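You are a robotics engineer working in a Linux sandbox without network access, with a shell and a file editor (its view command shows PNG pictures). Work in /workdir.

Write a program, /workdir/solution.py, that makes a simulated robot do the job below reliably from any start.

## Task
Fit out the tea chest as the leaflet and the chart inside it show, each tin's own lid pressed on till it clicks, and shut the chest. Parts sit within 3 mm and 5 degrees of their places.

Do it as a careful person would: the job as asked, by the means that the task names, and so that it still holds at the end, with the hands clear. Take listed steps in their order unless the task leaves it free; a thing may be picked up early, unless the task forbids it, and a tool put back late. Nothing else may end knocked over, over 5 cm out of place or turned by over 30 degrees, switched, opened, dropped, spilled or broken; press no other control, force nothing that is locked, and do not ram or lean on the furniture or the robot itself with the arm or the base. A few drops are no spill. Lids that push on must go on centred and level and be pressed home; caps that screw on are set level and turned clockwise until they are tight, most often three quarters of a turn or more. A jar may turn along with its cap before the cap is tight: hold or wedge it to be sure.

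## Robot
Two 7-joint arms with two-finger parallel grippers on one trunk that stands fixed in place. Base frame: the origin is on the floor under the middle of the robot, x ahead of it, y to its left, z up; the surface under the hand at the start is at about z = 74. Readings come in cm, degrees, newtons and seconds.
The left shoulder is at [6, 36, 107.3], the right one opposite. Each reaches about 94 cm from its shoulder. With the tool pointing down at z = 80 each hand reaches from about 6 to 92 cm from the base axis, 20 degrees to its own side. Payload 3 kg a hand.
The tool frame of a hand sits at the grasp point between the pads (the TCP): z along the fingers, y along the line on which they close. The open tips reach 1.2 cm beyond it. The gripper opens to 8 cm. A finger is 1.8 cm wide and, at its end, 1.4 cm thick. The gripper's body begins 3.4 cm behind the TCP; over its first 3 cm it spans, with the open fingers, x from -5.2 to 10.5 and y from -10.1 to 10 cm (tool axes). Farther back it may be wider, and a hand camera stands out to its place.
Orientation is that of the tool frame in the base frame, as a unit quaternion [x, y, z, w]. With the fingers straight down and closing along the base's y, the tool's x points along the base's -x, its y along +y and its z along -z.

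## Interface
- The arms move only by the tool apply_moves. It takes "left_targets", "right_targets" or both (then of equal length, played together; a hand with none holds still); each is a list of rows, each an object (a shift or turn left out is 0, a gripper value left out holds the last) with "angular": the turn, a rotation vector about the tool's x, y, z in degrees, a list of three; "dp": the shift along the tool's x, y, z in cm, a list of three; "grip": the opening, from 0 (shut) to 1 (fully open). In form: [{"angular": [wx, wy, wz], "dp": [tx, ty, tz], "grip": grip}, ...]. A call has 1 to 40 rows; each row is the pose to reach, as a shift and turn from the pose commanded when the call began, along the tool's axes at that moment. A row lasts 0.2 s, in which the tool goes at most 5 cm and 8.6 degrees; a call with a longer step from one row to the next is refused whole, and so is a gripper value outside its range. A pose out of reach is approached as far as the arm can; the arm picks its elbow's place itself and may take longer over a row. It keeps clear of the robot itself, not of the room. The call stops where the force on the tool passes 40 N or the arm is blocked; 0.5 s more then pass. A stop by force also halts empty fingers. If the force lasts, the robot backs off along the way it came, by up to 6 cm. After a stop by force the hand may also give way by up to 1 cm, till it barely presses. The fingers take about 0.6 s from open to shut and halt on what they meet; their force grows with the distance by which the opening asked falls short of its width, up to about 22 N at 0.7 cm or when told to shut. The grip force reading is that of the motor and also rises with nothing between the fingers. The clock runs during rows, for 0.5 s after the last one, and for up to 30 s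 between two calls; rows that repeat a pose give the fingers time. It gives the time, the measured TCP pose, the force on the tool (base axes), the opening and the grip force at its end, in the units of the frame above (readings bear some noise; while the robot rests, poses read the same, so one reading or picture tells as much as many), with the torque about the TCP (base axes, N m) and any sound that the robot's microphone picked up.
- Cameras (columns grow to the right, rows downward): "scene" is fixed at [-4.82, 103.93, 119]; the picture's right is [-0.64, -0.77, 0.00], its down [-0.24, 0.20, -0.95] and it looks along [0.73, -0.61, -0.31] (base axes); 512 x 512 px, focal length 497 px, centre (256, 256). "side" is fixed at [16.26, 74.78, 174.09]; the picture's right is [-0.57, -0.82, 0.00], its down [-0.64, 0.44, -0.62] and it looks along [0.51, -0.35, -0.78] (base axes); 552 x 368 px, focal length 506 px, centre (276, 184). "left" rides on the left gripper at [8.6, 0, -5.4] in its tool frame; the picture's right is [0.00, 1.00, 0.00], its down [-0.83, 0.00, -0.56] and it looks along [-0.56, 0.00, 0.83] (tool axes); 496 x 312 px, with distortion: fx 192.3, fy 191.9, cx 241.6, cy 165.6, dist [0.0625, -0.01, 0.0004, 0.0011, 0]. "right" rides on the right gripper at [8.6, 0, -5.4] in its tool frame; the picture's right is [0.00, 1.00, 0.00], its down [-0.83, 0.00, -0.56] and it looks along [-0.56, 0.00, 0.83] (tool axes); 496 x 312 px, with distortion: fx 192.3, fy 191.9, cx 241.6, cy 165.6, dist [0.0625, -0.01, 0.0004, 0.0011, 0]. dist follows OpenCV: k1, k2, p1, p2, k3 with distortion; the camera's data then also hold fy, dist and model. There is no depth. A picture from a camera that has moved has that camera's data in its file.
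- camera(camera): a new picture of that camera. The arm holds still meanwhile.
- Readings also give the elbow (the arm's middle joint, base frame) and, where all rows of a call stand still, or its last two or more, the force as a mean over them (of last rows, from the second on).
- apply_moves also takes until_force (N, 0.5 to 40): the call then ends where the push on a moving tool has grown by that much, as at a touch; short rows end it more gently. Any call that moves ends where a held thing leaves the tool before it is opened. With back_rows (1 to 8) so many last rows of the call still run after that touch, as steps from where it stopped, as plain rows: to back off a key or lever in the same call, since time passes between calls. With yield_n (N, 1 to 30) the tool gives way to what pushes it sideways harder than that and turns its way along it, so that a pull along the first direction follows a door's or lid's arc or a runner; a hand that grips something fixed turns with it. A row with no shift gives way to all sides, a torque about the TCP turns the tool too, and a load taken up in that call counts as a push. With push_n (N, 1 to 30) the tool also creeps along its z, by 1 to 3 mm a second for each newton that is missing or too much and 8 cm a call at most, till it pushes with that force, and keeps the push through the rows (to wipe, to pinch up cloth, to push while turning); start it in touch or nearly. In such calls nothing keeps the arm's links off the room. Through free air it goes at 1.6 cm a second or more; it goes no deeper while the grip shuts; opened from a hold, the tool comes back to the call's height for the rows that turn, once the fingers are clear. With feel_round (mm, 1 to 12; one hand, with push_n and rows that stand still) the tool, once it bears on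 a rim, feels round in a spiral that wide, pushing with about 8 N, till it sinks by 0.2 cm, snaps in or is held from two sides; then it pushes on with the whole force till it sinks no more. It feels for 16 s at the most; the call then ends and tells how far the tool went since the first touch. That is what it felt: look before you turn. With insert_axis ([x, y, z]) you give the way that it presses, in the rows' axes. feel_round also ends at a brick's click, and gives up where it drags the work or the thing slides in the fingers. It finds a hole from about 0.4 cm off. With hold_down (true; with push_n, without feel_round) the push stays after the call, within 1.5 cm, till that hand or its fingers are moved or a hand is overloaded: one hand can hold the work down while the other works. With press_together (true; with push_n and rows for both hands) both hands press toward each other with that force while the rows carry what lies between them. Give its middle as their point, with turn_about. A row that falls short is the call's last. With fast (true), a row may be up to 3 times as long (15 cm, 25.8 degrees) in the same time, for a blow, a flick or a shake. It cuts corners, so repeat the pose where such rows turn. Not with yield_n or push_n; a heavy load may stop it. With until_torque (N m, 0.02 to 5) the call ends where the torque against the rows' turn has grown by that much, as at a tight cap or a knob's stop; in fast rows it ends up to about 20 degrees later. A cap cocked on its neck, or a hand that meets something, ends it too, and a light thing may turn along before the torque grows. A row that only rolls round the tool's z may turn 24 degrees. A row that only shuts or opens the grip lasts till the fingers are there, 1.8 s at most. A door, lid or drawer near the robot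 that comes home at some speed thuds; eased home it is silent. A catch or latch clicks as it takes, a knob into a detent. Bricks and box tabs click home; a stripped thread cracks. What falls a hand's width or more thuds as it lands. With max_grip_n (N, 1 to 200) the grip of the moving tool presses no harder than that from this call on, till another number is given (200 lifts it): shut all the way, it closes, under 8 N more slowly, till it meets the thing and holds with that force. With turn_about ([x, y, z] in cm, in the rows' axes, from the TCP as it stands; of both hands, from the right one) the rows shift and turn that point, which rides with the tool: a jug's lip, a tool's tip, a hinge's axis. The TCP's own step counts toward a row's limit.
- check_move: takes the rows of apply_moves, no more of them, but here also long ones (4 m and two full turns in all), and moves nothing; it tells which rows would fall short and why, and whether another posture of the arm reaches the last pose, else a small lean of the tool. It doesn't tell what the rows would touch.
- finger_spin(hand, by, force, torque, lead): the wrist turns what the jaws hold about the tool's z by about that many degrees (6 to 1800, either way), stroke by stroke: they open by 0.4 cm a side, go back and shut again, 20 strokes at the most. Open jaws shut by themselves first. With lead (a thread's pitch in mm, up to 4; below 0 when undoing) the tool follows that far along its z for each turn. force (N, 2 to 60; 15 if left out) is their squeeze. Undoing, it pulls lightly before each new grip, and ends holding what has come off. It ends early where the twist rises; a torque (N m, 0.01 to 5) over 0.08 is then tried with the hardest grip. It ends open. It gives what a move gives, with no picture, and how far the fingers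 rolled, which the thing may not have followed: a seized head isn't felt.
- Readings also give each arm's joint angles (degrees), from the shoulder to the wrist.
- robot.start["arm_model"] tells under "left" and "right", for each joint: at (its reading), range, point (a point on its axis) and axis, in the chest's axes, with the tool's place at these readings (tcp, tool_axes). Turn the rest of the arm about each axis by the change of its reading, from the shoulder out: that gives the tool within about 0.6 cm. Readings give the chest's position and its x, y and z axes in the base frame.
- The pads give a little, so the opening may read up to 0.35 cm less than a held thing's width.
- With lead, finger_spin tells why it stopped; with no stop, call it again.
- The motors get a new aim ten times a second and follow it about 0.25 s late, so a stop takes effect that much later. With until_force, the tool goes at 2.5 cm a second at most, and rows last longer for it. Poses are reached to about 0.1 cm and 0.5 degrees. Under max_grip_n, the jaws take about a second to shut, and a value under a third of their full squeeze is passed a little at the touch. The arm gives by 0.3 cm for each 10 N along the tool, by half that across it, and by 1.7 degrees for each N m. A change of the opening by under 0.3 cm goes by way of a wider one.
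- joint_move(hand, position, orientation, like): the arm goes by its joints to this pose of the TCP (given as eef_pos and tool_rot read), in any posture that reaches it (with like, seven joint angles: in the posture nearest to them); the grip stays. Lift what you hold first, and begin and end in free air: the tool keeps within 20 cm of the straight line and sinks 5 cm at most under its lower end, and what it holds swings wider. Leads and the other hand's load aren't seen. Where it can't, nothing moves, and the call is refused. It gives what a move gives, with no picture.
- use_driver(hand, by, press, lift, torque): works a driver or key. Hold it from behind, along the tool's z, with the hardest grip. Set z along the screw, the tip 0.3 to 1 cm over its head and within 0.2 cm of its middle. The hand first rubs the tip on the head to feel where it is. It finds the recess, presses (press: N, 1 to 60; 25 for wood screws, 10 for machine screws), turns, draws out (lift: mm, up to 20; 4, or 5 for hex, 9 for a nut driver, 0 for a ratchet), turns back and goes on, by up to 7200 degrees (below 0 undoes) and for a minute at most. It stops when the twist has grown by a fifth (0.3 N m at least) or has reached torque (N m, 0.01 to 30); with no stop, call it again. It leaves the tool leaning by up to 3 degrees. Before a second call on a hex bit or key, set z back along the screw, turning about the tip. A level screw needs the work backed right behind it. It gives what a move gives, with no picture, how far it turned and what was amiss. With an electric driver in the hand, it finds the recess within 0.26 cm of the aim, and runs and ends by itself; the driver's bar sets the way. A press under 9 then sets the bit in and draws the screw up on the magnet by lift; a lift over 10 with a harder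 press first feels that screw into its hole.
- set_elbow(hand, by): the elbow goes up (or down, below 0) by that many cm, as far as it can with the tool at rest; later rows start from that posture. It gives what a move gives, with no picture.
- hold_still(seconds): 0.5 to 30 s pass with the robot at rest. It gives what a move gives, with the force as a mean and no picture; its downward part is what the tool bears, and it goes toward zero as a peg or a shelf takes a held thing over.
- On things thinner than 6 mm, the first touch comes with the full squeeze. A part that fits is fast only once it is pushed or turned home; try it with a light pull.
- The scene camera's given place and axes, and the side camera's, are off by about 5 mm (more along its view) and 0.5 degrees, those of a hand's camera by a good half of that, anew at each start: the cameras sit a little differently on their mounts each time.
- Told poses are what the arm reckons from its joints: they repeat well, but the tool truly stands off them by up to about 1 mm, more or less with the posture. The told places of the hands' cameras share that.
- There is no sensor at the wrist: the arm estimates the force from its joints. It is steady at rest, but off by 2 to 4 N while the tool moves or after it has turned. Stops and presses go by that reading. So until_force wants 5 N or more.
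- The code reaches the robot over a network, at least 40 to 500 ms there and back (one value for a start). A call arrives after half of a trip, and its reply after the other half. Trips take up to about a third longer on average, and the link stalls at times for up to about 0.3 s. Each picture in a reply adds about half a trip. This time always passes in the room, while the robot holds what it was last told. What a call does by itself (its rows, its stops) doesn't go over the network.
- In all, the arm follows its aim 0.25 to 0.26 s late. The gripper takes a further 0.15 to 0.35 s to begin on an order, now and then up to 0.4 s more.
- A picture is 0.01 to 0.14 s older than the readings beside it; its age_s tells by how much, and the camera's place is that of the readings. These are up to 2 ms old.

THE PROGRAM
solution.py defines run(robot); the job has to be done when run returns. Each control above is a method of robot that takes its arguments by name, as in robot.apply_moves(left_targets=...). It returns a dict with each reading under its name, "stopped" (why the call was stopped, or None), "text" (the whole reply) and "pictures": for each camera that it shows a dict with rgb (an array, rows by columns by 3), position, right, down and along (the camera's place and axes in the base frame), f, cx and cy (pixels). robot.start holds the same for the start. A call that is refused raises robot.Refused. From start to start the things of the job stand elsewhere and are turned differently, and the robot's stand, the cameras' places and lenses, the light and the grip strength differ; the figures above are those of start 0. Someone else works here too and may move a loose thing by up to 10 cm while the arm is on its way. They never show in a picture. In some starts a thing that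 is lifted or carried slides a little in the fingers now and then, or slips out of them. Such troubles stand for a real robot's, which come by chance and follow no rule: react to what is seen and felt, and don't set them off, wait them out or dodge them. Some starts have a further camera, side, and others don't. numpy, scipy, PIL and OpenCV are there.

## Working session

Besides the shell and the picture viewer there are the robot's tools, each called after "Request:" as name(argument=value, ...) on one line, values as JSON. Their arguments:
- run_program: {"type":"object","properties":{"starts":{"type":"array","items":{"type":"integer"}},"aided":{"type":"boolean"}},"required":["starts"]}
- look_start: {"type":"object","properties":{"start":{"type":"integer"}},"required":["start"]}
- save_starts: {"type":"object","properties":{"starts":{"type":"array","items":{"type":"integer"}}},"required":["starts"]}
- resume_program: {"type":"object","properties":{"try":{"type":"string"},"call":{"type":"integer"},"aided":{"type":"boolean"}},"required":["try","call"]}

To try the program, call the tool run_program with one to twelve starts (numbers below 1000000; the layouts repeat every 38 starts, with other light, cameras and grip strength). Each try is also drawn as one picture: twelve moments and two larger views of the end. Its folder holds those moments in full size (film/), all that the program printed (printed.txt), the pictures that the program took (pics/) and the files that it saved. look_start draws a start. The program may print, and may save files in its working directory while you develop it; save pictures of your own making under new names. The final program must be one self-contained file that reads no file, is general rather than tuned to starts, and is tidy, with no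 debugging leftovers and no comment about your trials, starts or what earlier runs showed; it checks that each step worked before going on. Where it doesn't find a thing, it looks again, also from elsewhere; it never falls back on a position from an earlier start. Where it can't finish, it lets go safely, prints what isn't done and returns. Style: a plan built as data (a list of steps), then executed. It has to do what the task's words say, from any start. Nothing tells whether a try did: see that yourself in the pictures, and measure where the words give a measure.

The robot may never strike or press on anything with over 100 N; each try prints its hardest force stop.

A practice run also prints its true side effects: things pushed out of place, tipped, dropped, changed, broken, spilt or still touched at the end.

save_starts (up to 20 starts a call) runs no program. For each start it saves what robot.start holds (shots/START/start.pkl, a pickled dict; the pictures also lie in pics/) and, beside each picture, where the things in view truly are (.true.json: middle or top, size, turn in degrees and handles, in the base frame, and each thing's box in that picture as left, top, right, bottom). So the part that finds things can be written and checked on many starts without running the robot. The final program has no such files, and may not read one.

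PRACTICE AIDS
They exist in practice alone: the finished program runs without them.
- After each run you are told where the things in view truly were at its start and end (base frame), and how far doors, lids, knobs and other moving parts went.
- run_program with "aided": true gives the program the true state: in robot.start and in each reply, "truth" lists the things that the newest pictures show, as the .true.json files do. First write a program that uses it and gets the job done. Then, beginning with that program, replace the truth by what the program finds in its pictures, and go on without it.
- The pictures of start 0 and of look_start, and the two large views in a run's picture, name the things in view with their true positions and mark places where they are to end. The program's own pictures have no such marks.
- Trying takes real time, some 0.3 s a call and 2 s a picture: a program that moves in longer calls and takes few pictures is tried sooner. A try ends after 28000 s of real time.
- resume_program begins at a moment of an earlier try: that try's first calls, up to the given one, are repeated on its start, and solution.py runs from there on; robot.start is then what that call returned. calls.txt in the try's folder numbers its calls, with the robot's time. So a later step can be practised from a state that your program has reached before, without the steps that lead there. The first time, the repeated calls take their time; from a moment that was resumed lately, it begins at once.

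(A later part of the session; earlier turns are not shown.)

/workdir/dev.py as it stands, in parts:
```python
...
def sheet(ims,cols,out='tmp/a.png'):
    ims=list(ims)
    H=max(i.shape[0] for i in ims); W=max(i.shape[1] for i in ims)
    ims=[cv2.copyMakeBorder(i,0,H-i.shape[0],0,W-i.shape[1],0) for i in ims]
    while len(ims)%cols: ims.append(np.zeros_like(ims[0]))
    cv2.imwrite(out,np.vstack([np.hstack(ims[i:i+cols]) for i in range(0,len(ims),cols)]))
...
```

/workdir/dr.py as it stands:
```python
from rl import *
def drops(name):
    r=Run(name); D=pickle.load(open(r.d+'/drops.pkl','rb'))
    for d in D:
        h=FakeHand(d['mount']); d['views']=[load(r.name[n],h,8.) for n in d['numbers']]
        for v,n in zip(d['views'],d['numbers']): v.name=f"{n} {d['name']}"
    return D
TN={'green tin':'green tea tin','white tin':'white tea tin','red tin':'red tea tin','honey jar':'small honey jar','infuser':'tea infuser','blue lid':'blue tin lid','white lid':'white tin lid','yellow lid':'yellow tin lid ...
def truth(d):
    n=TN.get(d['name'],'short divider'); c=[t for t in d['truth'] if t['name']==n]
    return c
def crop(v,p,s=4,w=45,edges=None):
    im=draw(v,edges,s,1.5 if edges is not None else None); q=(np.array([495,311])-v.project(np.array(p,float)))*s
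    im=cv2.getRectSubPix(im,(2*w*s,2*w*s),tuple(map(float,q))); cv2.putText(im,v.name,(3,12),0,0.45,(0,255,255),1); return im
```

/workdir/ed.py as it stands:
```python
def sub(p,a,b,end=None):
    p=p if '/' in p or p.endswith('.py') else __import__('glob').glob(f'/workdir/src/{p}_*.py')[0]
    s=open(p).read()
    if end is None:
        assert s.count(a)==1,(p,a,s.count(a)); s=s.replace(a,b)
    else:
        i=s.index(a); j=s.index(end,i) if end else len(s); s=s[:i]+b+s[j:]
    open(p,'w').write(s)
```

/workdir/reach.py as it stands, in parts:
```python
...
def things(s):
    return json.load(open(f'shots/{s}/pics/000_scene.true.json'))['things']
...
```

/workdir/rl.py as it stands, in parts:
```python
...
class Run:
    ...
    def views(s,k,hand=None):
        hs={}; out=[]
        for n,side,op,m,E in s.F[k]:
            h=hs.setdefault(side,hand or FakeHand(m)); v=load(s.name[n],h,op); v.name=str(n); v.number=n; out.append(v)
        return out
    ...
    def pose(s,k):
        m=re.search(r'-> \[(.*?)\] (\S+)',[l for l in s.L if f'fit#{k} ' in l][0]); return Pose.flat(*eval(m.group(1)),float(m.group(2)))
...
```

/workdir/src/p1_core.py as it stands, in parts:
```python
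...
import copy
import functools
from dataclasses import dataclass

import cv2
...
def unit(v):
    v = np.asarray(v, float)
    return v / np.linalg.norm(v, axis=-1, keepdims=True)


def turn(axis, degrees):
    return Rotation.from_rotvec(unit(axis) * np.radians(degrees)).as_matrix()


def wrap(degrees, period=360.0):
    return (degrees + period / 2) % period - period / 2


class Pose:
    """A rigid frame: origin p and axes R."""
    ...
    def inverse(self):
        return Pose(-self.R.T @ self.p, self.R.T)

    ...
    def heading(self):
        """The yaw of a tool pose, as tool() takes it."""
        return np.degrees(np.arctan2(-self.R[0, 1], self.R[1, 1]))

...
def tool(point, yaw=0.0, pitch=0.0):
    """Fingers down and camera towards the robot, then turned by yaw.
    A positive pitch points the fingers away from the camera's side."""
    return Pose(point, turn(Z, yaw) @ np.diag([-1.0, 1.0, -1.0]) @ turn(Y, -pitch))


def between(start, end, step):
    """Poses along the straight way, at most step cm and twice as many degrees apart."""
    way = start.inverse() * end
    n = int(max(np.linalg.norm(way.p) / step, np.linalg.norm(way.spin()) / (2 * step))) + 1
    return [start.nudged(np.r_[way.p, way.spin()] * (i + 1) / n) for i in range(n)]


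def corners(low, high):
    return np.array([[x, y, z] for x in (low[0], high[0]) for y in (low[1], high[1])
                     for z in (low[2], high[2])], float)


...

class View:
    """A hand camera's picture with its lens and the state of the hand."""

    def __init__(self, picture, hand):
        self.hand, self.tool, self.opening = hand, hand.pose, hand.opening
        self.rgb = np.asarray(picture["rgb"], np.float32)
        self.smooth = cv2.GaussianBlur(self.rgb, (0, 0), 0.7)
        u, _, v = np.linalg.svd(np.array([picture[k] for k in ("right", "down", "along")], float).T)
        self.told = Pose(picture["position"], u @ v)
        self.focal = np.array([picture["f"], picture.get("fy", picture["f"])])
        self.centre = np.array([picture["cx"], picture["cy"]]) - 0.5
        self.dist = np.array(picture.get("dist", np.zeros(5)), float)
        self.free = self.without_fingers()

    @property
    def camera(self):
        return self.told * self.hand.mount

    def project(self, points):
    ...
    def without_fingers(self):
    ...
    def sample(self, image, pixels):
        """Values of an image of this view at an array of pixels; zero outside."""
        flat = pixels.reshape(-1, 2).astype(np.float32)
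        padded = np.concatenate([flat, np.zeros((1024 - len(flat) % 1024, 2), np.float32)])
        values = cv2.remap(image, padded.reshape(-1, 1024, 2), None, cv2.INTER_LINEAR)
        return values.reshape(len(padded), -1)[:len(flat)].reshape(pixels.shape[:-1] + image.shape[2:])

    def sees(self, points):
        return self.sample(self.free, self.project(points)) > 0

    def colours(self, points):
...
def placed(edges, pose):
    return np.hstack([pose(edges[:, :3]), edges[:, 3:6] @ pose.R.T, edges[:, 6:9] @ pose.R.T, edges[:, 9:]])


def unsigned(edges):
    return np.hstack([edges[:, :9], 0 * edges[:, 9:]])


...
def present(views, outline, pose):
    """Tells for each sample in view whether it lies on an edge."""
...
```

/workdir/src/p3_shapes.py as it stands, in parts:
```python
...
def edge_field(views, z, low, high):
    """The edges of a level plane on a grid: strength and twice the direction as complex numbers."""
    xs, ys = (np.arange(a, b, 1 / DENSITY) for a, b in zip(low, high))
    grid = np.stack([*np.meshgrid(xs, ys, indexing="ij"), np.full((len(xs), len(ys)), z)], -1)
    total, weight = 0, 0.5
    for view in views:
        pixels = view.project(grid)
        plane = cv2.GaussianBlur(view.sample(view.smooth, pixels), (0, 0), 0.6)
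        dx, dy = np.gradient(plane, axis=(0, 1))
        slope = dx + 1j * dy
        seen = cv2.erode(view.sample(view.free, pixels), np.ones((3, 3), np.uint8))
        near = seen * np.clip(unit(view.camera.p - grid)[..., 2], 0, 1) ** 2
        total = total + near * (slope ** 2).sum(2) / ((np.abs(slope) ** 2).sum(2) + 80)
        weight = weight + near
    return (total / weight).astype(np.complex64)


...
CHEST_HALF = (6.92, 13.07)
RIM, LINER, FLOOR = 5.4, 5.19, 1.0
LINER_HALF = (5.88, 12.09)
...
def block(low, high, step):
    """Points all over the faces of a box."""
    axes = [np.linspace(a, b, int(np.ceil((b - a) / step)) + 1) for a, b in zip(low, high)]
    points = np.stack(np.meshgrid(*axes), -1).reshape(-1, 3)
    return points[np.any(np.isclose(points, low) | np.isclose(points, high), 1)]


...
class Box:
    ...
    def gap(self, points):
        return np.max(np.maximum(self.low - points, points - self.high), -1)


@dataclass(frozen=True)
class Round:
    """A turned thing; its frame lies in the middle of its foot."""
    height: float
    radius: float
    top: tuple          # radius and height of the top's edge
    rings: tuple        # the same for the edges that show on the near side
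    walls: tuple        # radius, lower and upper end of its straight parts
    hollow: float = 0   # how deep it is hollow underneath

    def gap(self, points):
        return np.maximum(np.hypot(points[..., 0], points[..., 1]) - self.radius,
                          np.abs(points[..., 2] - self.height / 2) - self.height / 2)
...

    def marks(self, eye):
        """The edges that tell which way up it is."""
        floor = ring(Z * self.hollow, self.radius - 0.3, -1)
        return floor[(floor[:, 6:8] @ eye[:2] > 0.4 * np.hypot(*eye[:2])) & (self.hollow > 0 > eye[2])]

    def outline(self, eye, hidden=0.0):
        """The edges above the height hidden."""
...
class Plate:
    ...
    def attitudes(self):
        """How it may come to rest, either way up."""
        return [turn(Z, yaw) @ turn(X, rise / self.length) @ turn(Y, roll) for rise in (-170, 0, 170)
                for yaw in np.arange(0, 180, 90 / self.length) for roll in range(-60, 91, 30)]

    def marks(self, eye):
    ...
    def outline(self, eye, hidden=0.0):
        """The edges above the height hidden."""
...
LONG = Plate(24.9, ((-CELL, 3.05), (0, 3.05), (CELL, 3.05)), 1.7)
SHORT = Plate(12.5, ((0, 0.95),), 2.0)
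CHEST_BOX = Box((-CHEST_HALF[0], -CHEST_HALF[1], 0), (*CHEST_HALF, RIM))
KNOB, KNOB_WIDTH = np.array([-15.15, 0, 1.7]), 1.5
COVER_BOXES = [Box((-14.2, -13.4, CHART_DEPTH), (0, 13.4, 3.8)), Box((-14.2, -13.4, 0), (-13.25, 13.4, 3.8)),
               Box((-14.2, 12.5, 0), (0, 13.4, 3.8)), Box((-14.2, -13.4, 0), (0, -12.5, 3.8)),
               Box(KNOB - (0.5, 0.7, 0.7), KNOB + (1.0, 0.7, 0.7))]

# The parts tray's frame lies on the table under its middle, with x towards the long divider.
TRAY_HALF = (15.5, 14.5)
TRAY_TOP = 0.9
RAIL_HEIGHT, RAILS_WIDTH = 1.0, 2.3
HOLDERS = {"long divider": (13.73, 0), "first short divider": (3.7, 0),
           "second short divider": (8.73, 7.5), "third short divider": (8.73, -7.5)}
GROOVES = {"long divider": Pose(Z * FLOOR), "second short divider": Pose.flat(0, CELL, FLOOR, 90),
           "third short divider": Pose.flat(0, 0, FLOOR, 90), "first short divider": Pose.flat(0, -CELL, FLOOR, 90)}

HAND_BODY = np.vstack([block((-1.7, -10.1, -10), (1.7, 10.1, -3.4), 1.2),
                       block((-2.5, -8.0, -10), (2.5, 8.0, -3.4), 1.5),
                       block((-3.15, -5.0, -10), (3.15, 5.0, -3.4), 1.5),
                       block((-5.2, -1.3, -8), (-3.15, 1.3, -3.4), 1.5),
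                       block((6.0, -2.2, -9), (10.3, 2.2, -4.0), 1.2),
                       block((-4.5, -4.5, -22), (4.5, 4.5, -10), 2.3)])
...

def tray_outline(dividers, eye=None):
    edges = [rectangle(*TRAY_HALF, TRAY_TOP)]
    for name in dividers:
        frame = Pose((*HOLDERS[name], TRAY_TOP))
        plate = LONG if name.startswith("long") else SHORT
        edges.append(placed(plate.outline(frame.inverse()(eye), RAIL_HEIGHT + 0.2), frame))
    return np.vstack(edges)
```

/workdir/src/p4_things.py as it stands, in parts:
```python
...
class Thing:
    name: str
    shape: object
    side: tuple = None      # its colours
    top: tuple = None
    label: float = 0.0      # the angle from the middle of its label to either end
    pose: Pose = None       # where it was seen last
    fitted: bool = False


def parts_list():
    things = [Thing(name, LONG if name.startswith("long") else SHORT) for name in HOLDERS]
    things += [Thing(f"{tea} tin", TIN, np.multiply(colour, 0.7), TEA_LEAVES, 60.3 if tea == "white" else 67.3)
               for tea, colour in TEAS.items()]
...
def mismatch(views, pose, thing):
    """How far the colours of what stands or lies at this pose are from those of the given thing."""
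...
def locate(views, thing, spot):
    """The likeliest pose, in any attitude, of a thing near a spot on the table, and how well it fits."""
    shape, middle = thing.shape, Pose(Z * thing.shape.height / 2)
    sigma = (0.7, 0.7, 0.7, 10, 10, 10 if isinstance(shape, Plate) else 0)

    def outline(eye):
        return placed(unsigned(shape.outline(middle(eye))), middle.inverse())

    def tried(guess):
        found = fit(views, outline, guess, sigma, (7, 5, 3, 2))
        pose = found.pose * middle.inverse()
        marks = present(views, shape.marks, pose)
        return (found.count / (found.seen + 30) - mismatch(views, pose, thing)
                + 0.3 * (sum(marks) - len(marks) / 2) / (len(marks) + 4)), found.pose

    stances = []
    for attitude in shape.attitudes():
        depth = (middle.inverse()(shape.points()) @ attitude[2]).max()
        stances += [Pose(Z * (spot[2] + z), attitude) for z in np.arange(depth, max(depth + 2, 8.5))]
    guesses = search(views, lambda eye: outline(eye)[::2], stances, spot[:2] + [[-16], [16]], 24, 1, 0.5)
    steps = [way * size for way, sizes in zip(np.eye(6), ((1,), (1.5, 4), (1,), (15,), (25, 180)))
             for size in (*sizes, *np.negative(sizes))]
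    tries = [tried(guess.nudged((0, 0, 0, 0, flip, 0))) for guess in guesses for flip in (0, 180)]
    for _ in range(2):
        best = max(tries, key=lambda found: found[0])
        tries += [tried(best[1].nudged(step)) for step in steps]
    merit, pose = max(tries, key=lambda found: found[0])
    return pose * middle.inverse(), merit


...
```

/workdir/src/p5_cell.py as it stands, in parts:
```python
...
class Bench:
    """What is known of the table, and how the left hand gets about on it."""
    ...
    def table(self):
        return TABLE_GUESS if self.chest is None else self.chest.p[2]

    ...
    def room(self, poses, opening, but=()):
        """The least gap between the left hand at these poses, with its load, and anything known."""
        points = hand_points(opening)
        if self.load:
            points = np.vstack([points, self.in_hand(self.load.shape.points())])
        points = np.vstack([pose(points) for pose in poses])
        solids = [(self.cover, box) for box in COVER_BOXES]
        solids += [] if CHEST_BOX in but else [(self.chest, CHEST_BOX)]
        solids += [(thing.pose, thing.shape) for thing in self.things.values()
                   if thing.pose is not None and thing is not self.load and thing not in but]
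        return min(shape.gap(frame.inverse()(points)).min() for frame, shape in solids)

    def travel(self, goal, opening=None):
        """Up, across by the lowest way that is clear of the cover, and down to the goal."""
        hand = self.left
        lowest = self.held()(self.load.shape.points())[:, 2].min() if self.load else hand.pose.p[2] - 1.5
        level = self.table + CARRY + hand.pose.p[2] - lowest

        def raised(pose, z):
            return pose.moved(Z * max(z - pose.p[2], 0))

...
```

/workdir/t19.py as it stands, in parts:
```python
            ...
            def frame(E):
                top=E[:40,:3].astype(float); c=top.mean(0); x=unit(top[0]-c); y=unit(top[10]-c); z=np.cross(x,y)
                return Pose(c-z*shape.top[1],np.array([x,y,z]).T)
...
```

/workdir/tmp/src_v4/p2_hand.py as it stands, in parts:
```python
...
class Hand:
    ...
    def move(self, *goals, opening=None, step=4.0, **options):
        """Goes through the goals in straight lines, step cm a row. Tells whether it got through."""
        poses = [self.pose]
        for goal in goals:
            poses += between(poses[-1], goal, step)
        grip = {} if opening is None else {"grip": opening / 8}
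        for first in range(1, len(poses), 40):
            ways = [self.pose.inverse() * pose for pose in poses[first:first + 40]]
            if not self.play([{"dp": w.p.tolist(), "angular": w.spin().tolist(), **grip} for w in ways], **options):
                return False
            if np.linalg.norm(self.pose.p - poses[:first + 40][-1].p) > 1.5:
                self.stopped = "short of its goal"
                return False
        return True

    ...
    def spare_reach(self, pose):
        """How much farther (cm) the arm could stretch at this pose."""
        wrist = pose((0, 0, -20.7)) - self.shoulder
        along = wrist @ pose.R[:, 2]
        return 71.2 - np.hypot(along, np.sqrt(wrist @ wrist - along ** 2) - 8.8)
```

```bash
cd /workdir && ls runs/023_start37 runs/025_start6 | head -40; cat runs/023_start37/printed.txt; cat ik.py; cat dev.py rl.py; ls shots | head -50; cat shots/0/pics/000_side.true.json | head -c 2500
```

```text
runs/023_start37:
calls.txt
film
film.png
fits.pkl
log.txt
pics
printed.txt
solution.py
states.pkl

runs/025_start6:
calls.txt
drops.pkl
film
film.png
fits.pkl
log.txt
pics
printed.txt
solution.py
states.pkl
Trying to fit the first short divider: the first short divider has left the hand.
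Trying to fit the first short divider: the first short divider is not where it was.
Trying to fit the first short divider: the first short divider is not where it was.
Trying to fit the first short divider: the first short divider is not where it was.
Not done: fit the first short divider; push the tray back; fill cell 1 of the back row; fill cell 2 of the back row; fill cell 3 of the back row; fill cell 4 of the back row; fill cell 1 of the front row; fill cell 2 of the front row; fill cell 3 of the front row; fill cell 4 of the front row; press the green lid on; press the red lid on; press the yellow lid on; press the blue lid on; press the white lid on; press the purple lid on; shut the chest
from dev import *
import pickle
from scipy.optimize import least_squares
ST=pickle.load(open('shots/0/start.pkl','rb'))
def fk(side,q,elbow=False):
    m=ST['arm_model'][side]; T=Pose()
    for k,(a,a0,p,ax) in enumerate(zip(q,m['at'],m['point'],m['axis'])):
        R=turn(ax,a-a0); T=T*Pose(np.array(p)-R@p,R)
    u,_,v=np.linalg.svd(np.array(m['tool_axes']).T)
    return Pose(ST['chest position'])*T*Pose(m['tcp'],u@v)
def ik(side,poses,q=None):
    m=ST['arm_model'][side]; rg=np.array(m['range']); mid=rg.mean(1); half=(rg[:,1]-rg[:,0])/2
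    q=np.array(m['at']) if q is None else q; worst=0; marg=999
    for pose in poses:
        q0=q.copy()
        def r(x):
            e=pose.inverse()*fk(side,x); return np.r_[e.p*3,e.spin(),0.02*(x-q0),1.0*((x-mid)/half)**3]
        s=least_squares(r,np.clip(q,rg[:,0]+.1,rg[:,1]-.1),bounds=rg.T,max_nfev=12); q=s.x; worst=max(worst,np.abs(s.fun[:6]).max())
        marg=min(marg,np.minimum(q-rg[:,0],rg[:,1]-q).min())
    return q,worst,marg
def path(*P): return [p for a,b in zip(P,P[1:]) for p in between(a,b,12)]
if __name__=='__main__':
    qL=ik('left',path(fk('left',ST['arm_model']['left']['at']),tool((60,20,95),-30)))[0]
    qR=ik('right',path(fk('right',ST['arm_model']['right']['at']),PARKED))[0]
    for pt in ((58,12,96),):
      for side,q0,p0,sg in (('left',qL,tool((60,20,95),-30),-1),('right',qR,PARKED,1)):
        for t in (30,45,65,90):
            out=[]
            for h in (-180,-135,-90,-45,0,45,90) if sg<0 else (-90,-45,0,45,90,135,180):
                g=Pose(pt,turn(X,sg*t)@tool((0,0,0),h).R)
                q,w,m=ik(side,path(p0,tool(pt,h/2),g),q0); out.append(f'{h}:'+(f'{m:.0f}' if w<0.5 else 'X'))
            print(pt,side,t,' '.join(out),q.round(0))
import json, glob, cv2, numpy as np, os, sys
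from scipy.spatial.transform import Rotation
def build(parts=None):
    fs=parts or sorted(glob.glob('/workdir/src/p*.py'))
    return '\n\n'.join(open(f).read() for f in fs)
exec(build())
CAM=Pose((8.6,0,-5.4),np.array([[0,1,0],[-.8277,0,-.5612],[-.5612,0,.8277]]).T)
u,_,v=np.linalg.svd(CAM.R); CAM.R=u@v
class FakeHand:
    def __init__(s,m=None): s.mount=Pose().nudged(np.zeros(6) if m is None else np.array(m,float)); s.opening=8.
def load(f,hand,opening=8.):
    f=f[:-4] if f.endswith('.png') else f
    d=json.load(open(f+'.json')); d['rgb']=cv2.imread(f+'.png')[...,::-1]
    u,_,v=np.linalg.svd(np.array([d[k] for k in ("right","down","along")],float).T)
    hand.pose=Pose(d['position'],u@v)*CAM.inverse(); hand.opening=opening
    w=View(d,hand); w.name=f; return w
def draw(view,edges=None,s=3,span=None,image=None,pts=None,gamma=0.7,mask=False):
    im=cv2.resize(view.rgb[...,::-1],None,fx=s,fy=s,interpolation=cv2.INTER_CUBIC).clip(0,255)
    im=(255*(im/255.)**gamma).astype('uint8').copy()
    if mask: im[cv2.resize(view.free,None,fx=s,fy=s,interpolation=cv2.INTER_NEAREST)==0,2]=200
    def dot(p,c): cv2.circle(im,tuple(int(round(16*((a+.5)*s-.5))) for a in p),14,c,-1,cv2.LINE_AA,4)
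    if edges is not None and len(edges):
        if span:
            e,found,ac,ok=match(view,edges,span)
            at=view.project(e[:,:3])
            for p,q,k in zip(at,found,ok): dot(p,(0,255,0) if k and np.linalg.norm(p-q)<1 else (0,0,255))
        else:
            for p in view.project(edges[:,:3]): dot(p,(0,255,0))
    if pts is not None:
        for p in view.project(np.array(pts)).reshape(-1,2): dot(p,(255,255,0))
    im=cv2.rotate(im,cv2.ROTATE_180)
    cv2.putText(im,view.name.split('/')[-1],(5,16),0,0.5,(0,255,255),1)
    return im
def sheet(ims,cols,out='tmp/a.png'):
    ims=list(ims)
    H=max(i.shape[0] for i in ims); W=max(i.shape[1] for i in ims)
    ims=[cv2.copyMakeBorder(i,0,H-i.shape[0],0,W-i.shape[1],0) for i in ims]
    while len(ims)%cols: ims.append(np.zeros_like(ims[0]))
    cv2.imwrite(out,np.vstack([np.hstack(ims[i:i+cols]) for i in range(0,len(ims),cols)]))
def rect(view,o,u,v,ur,vr,ppc,step=1):
    import camlib
    a=np.arange(ur[0],ur[1],1/ppc); b=np.arange(vr[0],vr[1],1/ppc)
    P=np.array(o,float)+a[None,:,None]*np.array(u,float)+b[:,None,None]*np.array(v,float)
    m=view.project(P).astype('float32')
    return camlib.grid(cv2.remap(view.rgb[...,::-1].copy(),m,None,cv2.INTER_CUBIC).clip(0,255).astype('uint8'),ur,vr,ppc,step)
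from dev import *
import pickle,re
class Run:
    def __init__(s,name):
        d=s.d='runs/'+name; s.F=pickle.load(open(d+'/fits.pkl','rb')); s.S=pickle.load(open(d+'/states.pkl','rb'))
        fs=sorted(f for f in glob.glob(d+'/pics/*.png') if not os.path.basename(f).startswith('000'))
        s.L=open(d+'/log.txt').read().split('\n')
        nums=[int(l.split()[0]) for l in s.L if l.split()[2:3]==['look']]
        s.name=dict(zip(nums,fs[-len(nums):]))
    def views(s,k,hand=None):
        hs={}; out=[]
        for n,side,op,m,E in s.F[k]:
            h=hs.setdefault(side,hand or FakeHand(m)); v=load(s.name[n],h,op); v.name=str(n); v.number=n; out.append(v)
        return out
    def fits(s,pat): return [int(re.search(r'fit#(\d+)',l).group(1)) for l in s.L if 'fit#' in l and re.search(pat,l)]
    def pose(s,k):
        m=re.search(r'-> \[(.*?)\] (\S+)',[l for l in s.L if f'fit#{k} ' in l][0]); return Pose.flat(*eval(m.group(1)),float(m.group(2)))
    def chest(s,i): return Pose(s.S[i]['chest'][0],np.array(s.S[i]['chest'][1]))
0
1
10
11
12
13
14
15
16
17
18
19
2
20
21
22
23
24
25
26
27
28
29
3
30
31
32
33
34
35
36
37
4
5
6
7
8
9
{"time_s": 0.0, "things": [{"name": "tea chest", "centre": [74.0, 27.5, 76.7], "size": [26.2, 13.8, 5.4], "yaw": -77.0, "tilt": 0, "foot_top_z": [74.0, 79.4], "box": [241, 146, 356, 253]}, {"name": "long divider", "centre": [87.5, -3.9, 76.9], "size": [24.9, 0.6, 4.0], "yaw": -92.0, "tilt": 0, "foot_top_z": [74.9, 78.9], "box": [325, 90, 398, 135]}, {"name": "short divider", "centre": [82.8, 3.8, 76.9], "size": [12.5, 0.6, 4.0], "yaw": -92.0, "tilt": 0, "foot_top_z": [74.9, 78.9], "box": [332, 119, 371, 149]}, {"name": "short divider", "centre": [82.3, -11.2, 76.9], "size": [12.5, 0.6, 4.0], "yaw": -92.0, "tilt": 0, "foot_top_z": [74.9, 78.9],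 "box": [375, 99, 413, 127]}, {"name": "short divider", "centre": [77.5, -3.6, 76.9], "size": [12.5, 0.6, 4.0], "yaw": -92.0, "tilt": 0, "foot_top_z": [74.9, 78.9], "box": [366, 120, 405, 149]}, {"name": "green tea tin", "centre": [73.1, 49.5, 78.0], "size": [5.0, 5.0, 6.2], "yaw": -102.0, "tilt": 0, "foot_top_z": [74.9, 81.1], "box": [211, 224, 235, 257]}, {"name": "red tea tin", "centre": [63.6, 66.4, 78.0], "size": [5.0, 5.0, 6.2], "yaw": -88.0, "tilt": 0, "foot_top_z": [74.9, 81.1], "box": [162, 297, 190, 332]}, {"name": "yellow tea tin", "centre": [81.9, 58.3, 78.0], "size": [5.0, 5.0, 6.2], "yaw": -74.0, "tilt": 0, "foot_top_z": [74.9, 81.1], "box": [157, 216, 183, 249]}, {"name": "blue tea tin", "centre": [64.1, 49.2, 78.0], "size": [5.0, 5.0, 6.2], "yaw": -102.0, "tilt": 0, "foot_top_z": [74.9, 81.1], "box": [234, 252, 258, 286]}, {"name": "white tea tin", "centre": [72.6, 66.6, 78.0], "size": [5.0, 5.0, 6.2], "yaw": -88.0, "tilt": 0, "foot_top_z": [74.9, 81.1], "box": [140, 265, 169, 299]}, {"name": "purple tea tin", "centre": [63.9, 57.8, 78.0], "size": [5.0, 5.0, 6.2], "yaw": -74.0, "tilt": 0, "foot_top_z": [74.9, 81.1], "box": [199, 274, 225, 308]}, {"name": "tea infuser", "centre": [81.6, 66.9, 78.2], "size": [5.0, 5.0, 6.6], "yaw": -178.0, "tilt": 0, "foot_top_z": [74.9, 81.5], "box": [120, 234, 148, 268]}, {"name": "small honey jar", "centre": [72.9, 58.0, 78.1], "size": [4.8, 4.8, 6.4], "yaw": -88.0, "tilt": 0, "foot_top_z": [74.9, 81.3], "box": [177, 244, 203, 277]}, {"name": "green tin lid", "centre": [70.8, -3.3, 75.6], "size": [5.3, 5.3, 1.4], "yaw": 178.0, "tilt": 0, "foot_top_z": [74.9, 76.3], "box": [391, 145, 412, 163]}, {"name": "red tin lid", "centre": [61.9, -12.2, 75.6], "size": [5.3, 5.3, 1.4], "yaw": 178.0, "tilt": 0, "foot_top_z": [74.9, 76.3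], "box": [440, 151, 462, 169]}, {"name": "yel
```

View /workdir/start0/pics/000_side.png

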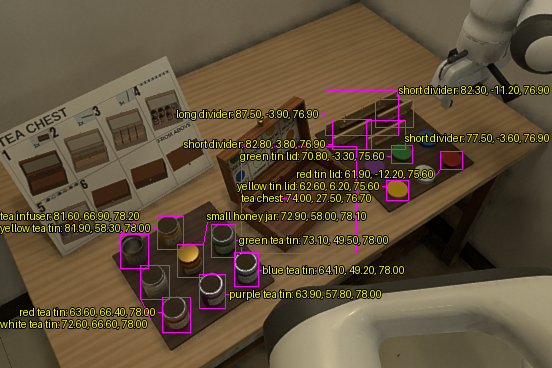

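```bash
cd /workdir && for d in runs/0*; do [ -f $d/log.txt ] && grep -q "has left the hand\|left the tool" $d/log.txt && case $d in *025*) ;; *) echo "## $d"; grep -m1 -B4 -A1 "has left the hand\|left the tool" $d/log.txt | cut -c1-330;; esac; done; ls runs | wc -l
```

```text
## runs/018_start8
352 l take_round<fit_lid n1  p[69.4, 5.0, 79.2] c[2.59, -23.14, 5.06] h10 F[0.8, -1.0, 0.0] w6.91   
353 l pick<take_round<fit_lid n6 {'until_force': 7} p[69.4, 4.9, 76.6] c[2.58, -23.23, 2.52] h10 F[0.2, -0.8, -0.5] w6.91   
354 l grip<pick<take_round n1  p[69.4, 5.0, 76.6] c[2.58, -23.16, 2.47] h10 F[0.6, -0.4, -1.5] w5.16   
355 l pick<take_round<fit_lid n3  p[69.4, 4.9, 78.6] c[2.6, -23.18, 4.51] h10 F[0.3, -0.6, -1.7] w5.16   
356 l travel<fit_lid n8  p[64.4, 18.8, 86.9] c[-3.01, -9.57, 12.77] h32 F[-0.9, -0.5, 0.7] w0.0  stopped in row 8 (left hand): the held thing left the tool; the commanded pose is now the measured one 
!!! setback the left hand was stopped in row 8 (left hand): the held thing left the tool; the commanded pose is now the measured one
## runs/023_start37
108 l take_divider<fit_divider n1  p[65.3, -4.5, 80.8] c[-9.17, -34.47, 6.76] h-90 F[2.3, -2.5, 2.3] w2.85   
109 l pick<take_divider<fit_divider n5 {'until_force': 7} p[65.4, -4.5, 78.4] c[-9.06, -34.45, 4.45] h-91 F[0.3, -0.7, 0.6] w2.85   
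110 l grip<pick<take_divider n1  p[65.4, -4.4, 78.4] c[-9.06, -34.43, 4.42] h-91 F[0.4, -0.6, 0.1] w0.53   
111 l pick<take_divider<fit_divider n3  p[65.4, -4.5, 80.4] c[-9.1, -34.45, 6.37] h-91 F[-0.3, 0.3, -1.8] w0.53   
112 l travel<fit_divider n14  p[69.0, 9.0, 86.1] c[-6.2, -20.79, 12.08] h-48 F[-1.1, 0.7, -1.8] w0.0  stopped in row 9 (left hand): the held thing left the tool; the commanded pose is now the measured one 
!!! setback the first short divider has left the hand
50
```

```bash
cd /workdir && python - <<'E'
from dr import *
for s in (6,9,13):
    D=drops(f'025_start{s}')
    for i,d in enumerate(D):
        print(s,i,d['name'],[(t['centre'],t['tilt'],t['foot_top_z']) for t in truth(d) if t['tilt'] or len(truth(d))<2], np.round(d['state']['chest'][0],0))
E
nproc
```

```text
6 0 first short divider [([69.6, 22.6, 79.4], 26, [74.9, 83.8])] [70. 29. 74.]
6 1 second short divider [([65.9, -0.9, 76.4], 90, [76.1, 76.7]), ([69.6, 22.6, 79.4], 26, [74.9, 83.8])] [70. 29. 74.]
6 2 long divider [([70.0, 0.7, 76.3], 54, [74.9, 77.7])] [70. 29. 74.]
6 3 green tin [([66.4, 31.3, 78.1], 0, [75.0, 81.2])] [70. 29. 74.]
6 4 white tin [([21.5, 23.7, 3.1], 180, [0.0, 6.2])] [70. 29. 74.]
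6 5 honey jar [([71.1, 47.7, 78.1], 0, [74.9, 81.3])] [70. 29. 74.]
6 6 infuser [([82.1, 66.7, 78.2], 0, [74.9, 81.5])] [70. 29. 74.]
6 7 red tin [([64.1, 66.9, 78.0], 0, [74.9, 81.1])] [70. 29. 74.]
6 8 blue lid [] [70. 29. 74.]
6 9 white lid [] [70. 29. 74.]
6 10 yellow lid [([48.2, 0.9, 75.6], 0, [74.9, 76.3])] [70. 29. 74.]
9 0 first short divider [([64.2, -7.4, 76.4], 90, [76.1, 76.7])] [74. 30. 74.]
9 1 second short divider [([74.4, 8.5, 75.0], 96, [74.0, 75.9]), ([64.2, -7.4, 76.4], 90, [76.1, 76.7])] [74. 30. 74.]
9 2 long divider [([76.3, -4.0, 76.1], 112, [74.0, 78.1])] [74. 30. 74.]
9 3 green tin [([70.6, 45.7, 77.9], 14, [74.2, 81.6])] [74. 30. 74.]
9 4 white tin [([73.1, 68.1, 78.0], 0, [74.9, 81.1])] [74. 30. 74.]
9 5 honey jar [([70.4, 31.4, 77.4], 90, [74.5, 80.3])] [74. 30. 74.]
9 6 infuser [([82.1, 67.7, 78.2], 0, [74.9, 81.5])] [74. 30. 74.]
9 7 red tin [([64.7, 65.8, 77.4], 90, [74.8, 80.0])] [74. 30. 74.]
9 8 blue lid [] [74. 30. 74.]
9 9 white lid [] [74. 30. 74.]
9 10 yellow lid [([65.3, 16.8, 75.5], 20, [74.0, 77.1])] [74. 30. 74.]
13 0 first short divider [([64.6, -9.7, 76.1], 119, [74.9, 77.3])] [69. 27. 74.]
13 1 second short divider [([64.1, -1.8, 76.2], 74, [74.7, 77.7]), ([64.8, -9.7, 76.5], 106, [74.9, 78.1])] [69. 27. 74.]
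13 2 long divider [([70.2, -7.9, 76.9], 0, [74.9, 78.9])] [69. 27. 74.]
13 3 green tin [([72.1, 48.2, 78.0], 180, [74.9, 81.1])] [69. 27. 74.]
13 4 white tin [([73.0, 66.7, 78.0], 0, [74.9, 81.1])] [69. 27. 74.]
13 5 honey jar [([73.7, 35.5, 77.4], 90, [74.1, 80.6])] [69. 27. 74.]
13 6 infuser [([80.6, 64.1, 78.2], 0, [74.9, 81.5])] [69. 27. 74.]
13 7 red tin [([64.0, 64.4, 78.0], 0, [74.9, 81.1])] [69. 27. 74.]
2
```

```bash
cd /workdir && cp -r src tmp/src_v5 && grep -h "^   grip" runs/02[2-3]*/log.txt | awk '{printf "%.0f %.2f %.2f\n",$2,$4,$5}' | sort -k2 -n | head -8; echo; grep -h "^   grip" runs/02[2-3]*/log.txt | awk '{printf "%.0f %.2f %.2f\n",$2,$4,$5}' | sort -k3 -n | head -8; python - <<'E'
from rl import *
for n in ('023_start13','023_start6','023_start9'):
    r=Run(n); s=r.S[1]; T=Pose(s['tray'][0],np.array(s['tray'][1])); print(n,T.p.round(1),round(T.yaw),[T.inverse()(p[0]).round(1)[:2].tolist() for k,(p,f) in s['things'].items() if 'lid' in k])
E
```

```text
45 0.27 0.45
45 0.31 0.45
45 0.32 0.43
45 0.42 0.48
45 0.52 0.50
45 0.59 0.46
-40 0.60 0.52
-40 0.61 0.52

40 1.22 0.39
-40 2.26 0.41
40 1.22 0.41
-45 0.73 0.42
45 1.13 0.42
45 0.32 0.43
-40 0.71 0.44
-40 2.14 0.45
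023_start13 [74.  -4.5 74. ] 0 [[-3.1, -0.0], [-11.7, -9.2], [-11.6, 9.2], [-3.1, -9.2], [-11.7, -0.0], [-3.1, 9.1]]
023_start6 [73.7 -4.5 74. ] 0 [[-3.0, -0.0], [-11.6, -9.2], [-11.6, 9.2], [-3.0, -9.2], [-11.6, -0.0], [-3.1, 9.2]]
023_start9 [74.2 -3.7 74. ] -1 [[-3.0, -0.0], [-11.6, -9.2], [-11.6, 9.2], [-3.0, -9.2], [-11.6, -0.0], [-3.1, 9.2]]
```

```bash
cd /workdir && python - <<'E'
from ed import sub
# ---- core
sub('p1','''        return np.degrees(np.arctan2(-self.R[0, 1], self.R[1, 1]))''','''        return np.degrees(np.arctan2(-self.R[0, 1] - self.R[1, 0], self.R[1, 1] - self.R[0, 0]))''')
sub('p1','''        self.free = self.without_fingers()
''','''        self.free, self.relief = self.without_fingers(), None
''')
sub('p1','''        return self.sample(self.free, self.project(points)) > 0
''','''        seen = self.sample(self.free, self.project(points)) > 0
        if self.relief:
            sight = unit(self.camera.p - points)[..., None, :] * np.arange(1, 9, 0.5)[:, None]
            seen &= self.relief.clearance(points[..., None, :] + sight).min(-1) > 0
        return seen
''')
sub('p1','''class View:
''','''class Relief:
    """The heights of some solids, each a frame and a shape, as a map of the table."""

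    def __init__(self, solids):
        self.heights = np.zeros((600, 600), np.float32)
        for points in sorted((frame(shape.points()) for frame, shape in solids), key=lambda points: points[:, 2].max()):
            cv2.fillConvexPoly(self.heights, cv2.convexHull(self.cells(points)), points[:, 2].max())

    def cells(self, points):
        return np.clip(np.round((points[..., :2] + (0, 50)) * 4), 0, 599).astype(np.int32)

    def clearance(self, points):
        cells = self.cells(points)
        return points[..., 2] - self.heights[cells[..., 1], cells[..., 0]]


class View:
''')
# ---- hand
sub('p2','''        """How much farther (cm) the arm could stretch at this pose."""''','''        """How much farther (cm) the arm could stretch at this pose; less where the wrist is near its stop."""''')
sub('p2','''        return 71.2 - np.hypot(along, np.sqrt(wrist @ wrist - along ** 2) - 8.8)''','''        roll = (pose.heading - np.degrees(np.arctan2(wrist[1], wrist[0]))) * np.sign(self.shoulder[1])
        return min(71.2 - np.hypot(along, np.sqrt(wrist @ wrist - along ** 2) - 8.8), (115 - roll) / 3)''')
sub('p2','''            poses += between(poses[-1], goal, step)
''','''            if abs(goal.heading - poses[-1].heading) > 150:
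                halfway = tool((poses[-1].p + goal.p) / 2, (poses[-1].heading + goal.heading) / 2)
                poses += between(poses[-1], halfway, step)
            poses += between(poses[-1], goal, step)
''')
# ---- shapes
sub('p3','''        near = seen * np.clip(''','''        if view.relief:
            seen *= view.relief.clearance(grid) > 0.25
        near = seen * np.clip(''')
sub('p3','''        return np.max(np.maximum(self.low - points, points - self.high), -1)

''','''        return np.max(np.maximum(self.low - points, points - self.high), -1)

    def points(self):
        return corners(self.low, self.high)


@dataclass
class Grip:
    """A way to take a thing, in the thing's frame."""
    pose: Pose
    width: float
    askew: float = 0        # the angle between the pads and the thing's faces
    settled: Pose = None    # the pose once the shut fingers have turned the thing

''')
sub('p3','''    def marks(self, eye):
        """The edges that tell which way up it is."""''','''    def grips(self):
        """Across its width from any side: at its top from over that, otherwise at its foot."""
        bite = min(self.height - 1.65, 0.8)
        return [Grip(tool(Z * (self.height - bite if abs(pitch) <= 30 else bite), yaw, pitch), 2 * self.radius)
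                for yaw in range(0, 360, 15) for pitch in range(-180, 180, 15)]

    def marks(self, eye):
        """The edges that tell which way up it is."""''')
sub('p3','''for rise in (-170, 0, 170)
                for yaw in np.arange(0, 180, 90 / self.length) for roll in range(-60, 91, 30)]
''','''for rise in range(-320, 321, 160)
                for yaw in np.arange(0, 180, 90 / self.length) for roll in range(-60, 91, 30)]

    def grips(self):
        """By one of its long edges, or from edge to edge, at either side of its middle."""
        grips, half = [], self.height / 2
        places = [y for y in (-9.3, -3.5, 3.5, 9.3) if abs(y) < self.length / 2]
        for y, roll, yaw, pitch in itertools.product(places, range(0, 360, 15), (-90, 90), range(-20, 21, 10)):
            middle, askew = Pose((0, y, half)), wrap(roll, 180)
            if abs(askew) <= 45:
                square = middle * Pose(R=turn(Y, roll - askew)) * tool(Z * (half - 0.5), yaw, pitch)
                grips.append(Grip(Pose(square.p, turn(Y, askew) @ square.R), 1.2, abs(askew), square))
            else:
                askew = 90 - abs(askew)
                tips = 0.95 + 0.012 * abs(pitch) - half * np.sin(np.radians(askew))
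                grips.append(Grip(middle * Pose(R=turn(Y, roll)) * tool(Z * tips, yaw, pitch), self.height, askew))
        return grips
''')
sub('p1','import functools\n','import functools\nimport itertools\n')
sub('p3','''CHEST_BOX = Box((-CHEST_HALF[0], -CHEST_HALF[1], 0), (*CHEST_HALF, RIM))
''','''CHEST_BOX = Box((-CHEST_HALF[0], -CHEST_HALF[1], 0), (*CHEST_HALF, RIM))
CHEST_PARTS = [Box(CHEST_BOX.low, (*CHEST_HALF, FLOOR)),
               Box(CHEST_BOX.low, (-LINER_HALF[0], CHEST_HALF[1], RIM)),
               Box(CHEST_BOX.low, (CHEST_HALF[0], -LINER_HALF[1], RIM)),
               Box((LINER_HALF[0], -CHEST_HALF[1], 0), CHEST_BOX.high),
               Box((-CHEST_HALF[0], LINER_HALF[1], 0), CHEST_BOX.high)]
TABLE = Box((-99, -99, -9), (99, 99, 0))
''')
sub('p3','''GROOVES = {''','''TRAY_PARTS = [Box((-TRAY_HALF[0], -TRAY_HALF[1], 0), (*TRAY_HALF, TRAY_TOP))] + [
    Box((x - RAILS_WIDTH / 2, y - 0.3 * plate.length, 0), (x + RAILS_WIDTH / 2, y + 0.3 * plate.length, TRAY_TOP + RAIL_HEIGHT))
    for (x, y), plate in zip(HOLDERS.values(), (LONG, SHORT, SHORT, SHORT))]
GROOVES = {''')
sub('p3','''HAND_BODY = np.vstack([block((-1.7''','''HAND_BODY = [Box((-1.7, -10.1, -10), (1.7, 10.1, -3.4)), Box((-2.5, -8.0, -10), (2.5, 8.0, -3.4)),
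             Box((-3.15, -5.0, -10), (3.15, 5.0, -3.4)), Box((-5.2, -1.3, -8), (-3.15, 1.3, -3.4)),
             Box((6.0, -2.2, -9), (10.3, 2.2, -4.0)), Box((-4.5, -4.5, -22), (4.5, 4.5, -10))]
FINGER = [Box((-0.9, 0, -0.6), (0.9, 1.4, 1.2)), Box((-1.0, 0.9, -3.4), (1.0, 2.5, -1.2))]
BODY_POINTS = np.vstack([block(box.low, box.high, step) for box, step in zip(HAND_BODY, (1.2, 1.5, 1.5, 1.5, 1.2, 2.3))])
FINGER_POINTS = np.vstack([block(box.low, box.high, step) for box, step in zip(FINGER, (0.6, 0.8))])


def finger_frames(opening):
    return [Pose(R=turn(Z, yaw)) * Pose(Y * opening / 2) for yaw in (0, 180)]


def hand_points(opening):
    return np.vstack([BODY_POINTS, *(frame(FINGER_POINTS) for frame in finger_frames(opening))])


def hand_solids(pose, opening):
    return [(pose, box) for box in HAND_BODY] + [(pose * frame, box) for frame in finger_frames(opening) for box in FINGER]


def gap(points, solids):
    """The least gap between the points and some solids, each a frame and a shape."""
    return min(shape.gap(frame.inverse()(points)).min() for frame, shape in solids)


''','def tray_outline')
# ---- things
sub('p4','''    pose: Pose = None       # where it was seen last
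''','''    pose: Pose = None       # where it is, if that is known
    lost_at: tuple = None   # where it was last, while it is not known to stand upright
''')
sub('p4','''    fitted: bool = False
''','''    fitted: bool = False

    def lose(self):
        if self.pose is not None:
            self.lost_at, self.pose = tuple(self.pose(Z * self.shape.height / 2)), None
''')
sub('p4','''        marks = present(views, shape.marks, pose)
        return (found.count / (found.seen + 30) - mismatch(views, pose, thing)
''','''        marks = present(views, shape.marks, pose)
        buried = np.mean(views[0].relief.clearance(pose(shape.points())) < -0.6)
        return (found.count / (found.seen + 30) - mismatch(views, pose, thing) - buried
''')
sub('p4','np.arange(depth, max(depth + 2, 8.5))','np.arange(depth, 10)')
sub('p5','''        points = np.vstack([pose(points) for pose in poses])
''','''        return gap(np.vstack([pose(points) for pose in poses]),
                   self.bodies(but) + ([] if CHEST_BOX in but else [(self.chest, CHEST_BOX)]))

    def bodies(self, but=()):
        """The cover and the things, as solids."""
        return [(self.cover, box) for box in COVER_BOXES] + [
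            (thing.pose, thing.shape) for thing in self.things.values()
            if thing.pose is not None and thing is not self.load and thing not in but]

    def ground(self):
        """What a thing may lie on, as solids."""
        return [(self.chest, box) for box in (TABLE, *CHEST_PARTS)] + [(self.tray, box) for box in TRAY_PARTS]

''','    def travel')
E
cat > hunt.py <<'E'
from dr import *
import time
from multiprocessing import Pool
SPOT={(9,5):(72,36),(9,9):(57,32),(6,0):(70,22),(6,3):(68,33),(13,5):(72,38)}
P_=lambda p: None if p is None else Pose(p[0],np.array(p[1]))
def bench(st):
    b=Bench.__new__(Bench); b.things=parts_list(); b.chest=P_(st['chest']); b.tray=P_(st['tray']); b.angle=st['angle']; b.load=None
    for k,(p,f) in st['things'].items(): b.things[k].pose=P_(p); b.things[k].fitted=f
    return b
def one(a):
    s,i=a; D=drops(f'025_start{s}'); d=D[i]; b=bench(d['state']); th=b.things[d['name']]; V=d['views']
    rel=Relief(b.ground()+b.bodies()[len(COVER_BOXES):])
    for v in V: v.relief=rel
    t=time.process_time()
    P,m=locate(V,th,np.array([*SPOT.get(a,d['spot'][:2]),d['state']['chest'][0][2]]))
    c=P(Z*th.shape.height/2)
    pickle.dump((P.p,P.R),open(f'tmp/loc_{s}_{i}.pkl','wb'))
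    out=f"{s} {i} {d['name']} t{time.process_time()-t:.0f} m{m:.2f} c{mismatch(V,P,th):.2f} {c.round(1)} tilt {P.tilt:.0f}   true {[(t['centre'],t['tilt']) for t in truth(d) if t['tilt'] or len(truth(d))<2]}"
    v=d['views'][1]
    return out,crop(v,c,2,80,unsigned(placed(th.shape.outline(P.inverse()(v.camera.p)),P)))
if __name__=='__main__':
    cases=eval(sys.argv[1])
    with Pool(2) as p: O=p.map(one,cases,1)
    for o,_ in O: print(o)
    sheet([o[1] for o in O],6)
E
time OMP_NUM_THREADS=1 python hunt.py "[(s,i) for s in (6,9,13) for i in (0,1,2,3,5,8,9,10)]"
```

```text
multiprocessing.pool.RemoteTraceback: 
"""
Traceback (most recent call last):
  File "/workdir/hunt.py", line 11, in one
    s,i=a; D=drops(f'025_start{s}'); d=D[i]; b=bench(d['state']); th=b.things[d['name']]; V=d['views']
                                       ~^^^
IndexError: list index out of range
"""

The above exception was the direct cause of the following exception:

Traceback (most recent call last):
  File "/workdir/hunt.py", line 23, in <module>
    with Pool(2) as p: O=p.map(one,cases,1)
                         ~~~~~^^^^^^^^^^^^^
IndexError: list index out of range

real	1m58.883s
user	3m28.088s
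sys	0m1.395s
```

```bash
cd /workdir && time OMP_NUM_THREADS=1 python hunt.py "[(s,i) for s in (6,9,13) for i in (0,1,2,3,5,8,9,10) if s!=13 or i<8]"
```

```text
6 0 first short divider t12 m0.29 c0.28 [80.1 28.  77.5] tilt 56   true [([69.6, 22.6, 79.4], 26)]
6 1 second short divider t12 m0.90 c0.05 [65.8 -0.9 76.4] tilt 90   true [([65.9, -0.9, 76.4], 90), ([69.6, 22.6, 79.4], 26)]
6 2 long divider t27 m0.49 c0.08 [70.1 -5.4 76.6] tilt 52   true [([70.0, 0.7, 76.3], 54)]
6 3 green tin t5 m0.56 c0.18 [66.4 31.3 78. ] tilt 1   true [([66.4, 31.3, 78.1], 0)]
6 5 honey jar t5 m0.64 c0.08 [71.2 47.7 78. ] tilt 0   true [([71.1, 47.7, 78.1], 0)]
6 8 blue lid t5 m0.66 c0.10 [ 56.8 -17.5  75.5] tilt 0   true []
6 9 white lid t5 m0.71 c0.04 [56.7 13.9 74.7] tilt 178   true []
6 10 yellow lid t5 m0.77 c0.04 [48.2  1.  75.5] tilt 0   true [([48.2, 0.9, 75.6], 0)]
9 0 first short divider t13 m0.94 c0.08 [64.3 -7.4 76.4] tilt 91   true [([64.2, -7.4, 76.4], 90)]
9 1 second short divider t13 m0.78 c0.04 [74.6  8.5 74.9] tilt 98   true [([74.4, 8.5, 75.0], 96), ([64.2, -7.4, 76.4], 90)]
9 2 long divider t27 m0.64 c0.08 [76.3 -4.  76.1] tilt 113   true [([76.3, -4.0, 76.1], 112)]
9 3 green tin t5 m0.52 c0.08 [71.  45.5 77.9] tilt 8   true [([70.6, 45.7, 77.9], 14)]
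9 5 honey jar t5 m0.32 c0.11 [78.9 34.7 80.8] tilt 125   true [([70.4, 31.4, 77.4], 90)]
9 8 blue lid t5 m0.82 c0.11 [62.4 15.4 74.6] tilt 180   true []
9 9 white lid t4 m0.67 c0.06 [55.6 34.2 74.8] tilt 178   true []
9 10 yellow lid t5 m0.71 c0.14 [65.4 16.8 75.5] tilt 19   true [([65.3, 16.8, 75.5], 20)]
13 0 first short divider t12 m0.79 c0.13 [64.7 -9.7 76.2] tilt 118   true [([64.6, -9.7, 76.1], 119)]
13 1 second short divider t13 m0.75 c0.04 [64.2 -1.8 76.3] tilt 74   true [([64.1, -1.8, 76.2], 74), ([64.8, -9.7, 76.5], 106)]
13 2 long divider t28 m0.56 c0.20 [70.3 -7.9 76.9] tilt 1   true [([70.2, -7.9, 76.9], 0)]
13 3 green tin t6 m0.42 c0.23 [72.2 48.2 78.1] tilt 179   true [([72.1, 48.2, 78.0], 180)]
13 5 honey jar t5 m0.59 c0.11 [73.7 35.6 77.4] tilt 88   true [([73.7, 35.5, 77.4], 90)]
real	2m8.558s
user	3m43.394s
sys	0m1.155s
```

```bash
cd /workdir && python - <<'E'
from hunt import *
ims=[]
for s,i,c in ((6,0,(69.6,22.6,79.4)),(6,2,(70,0.7,76.3)),(9,5,(70.4,31.4,77.4))):
    d=drops(f'025_start{s}')[i]
    for v in d['views']: ims.append(crop(v,c,2,90))
sheet(ims,4)
E
```

```text
(no output)
```

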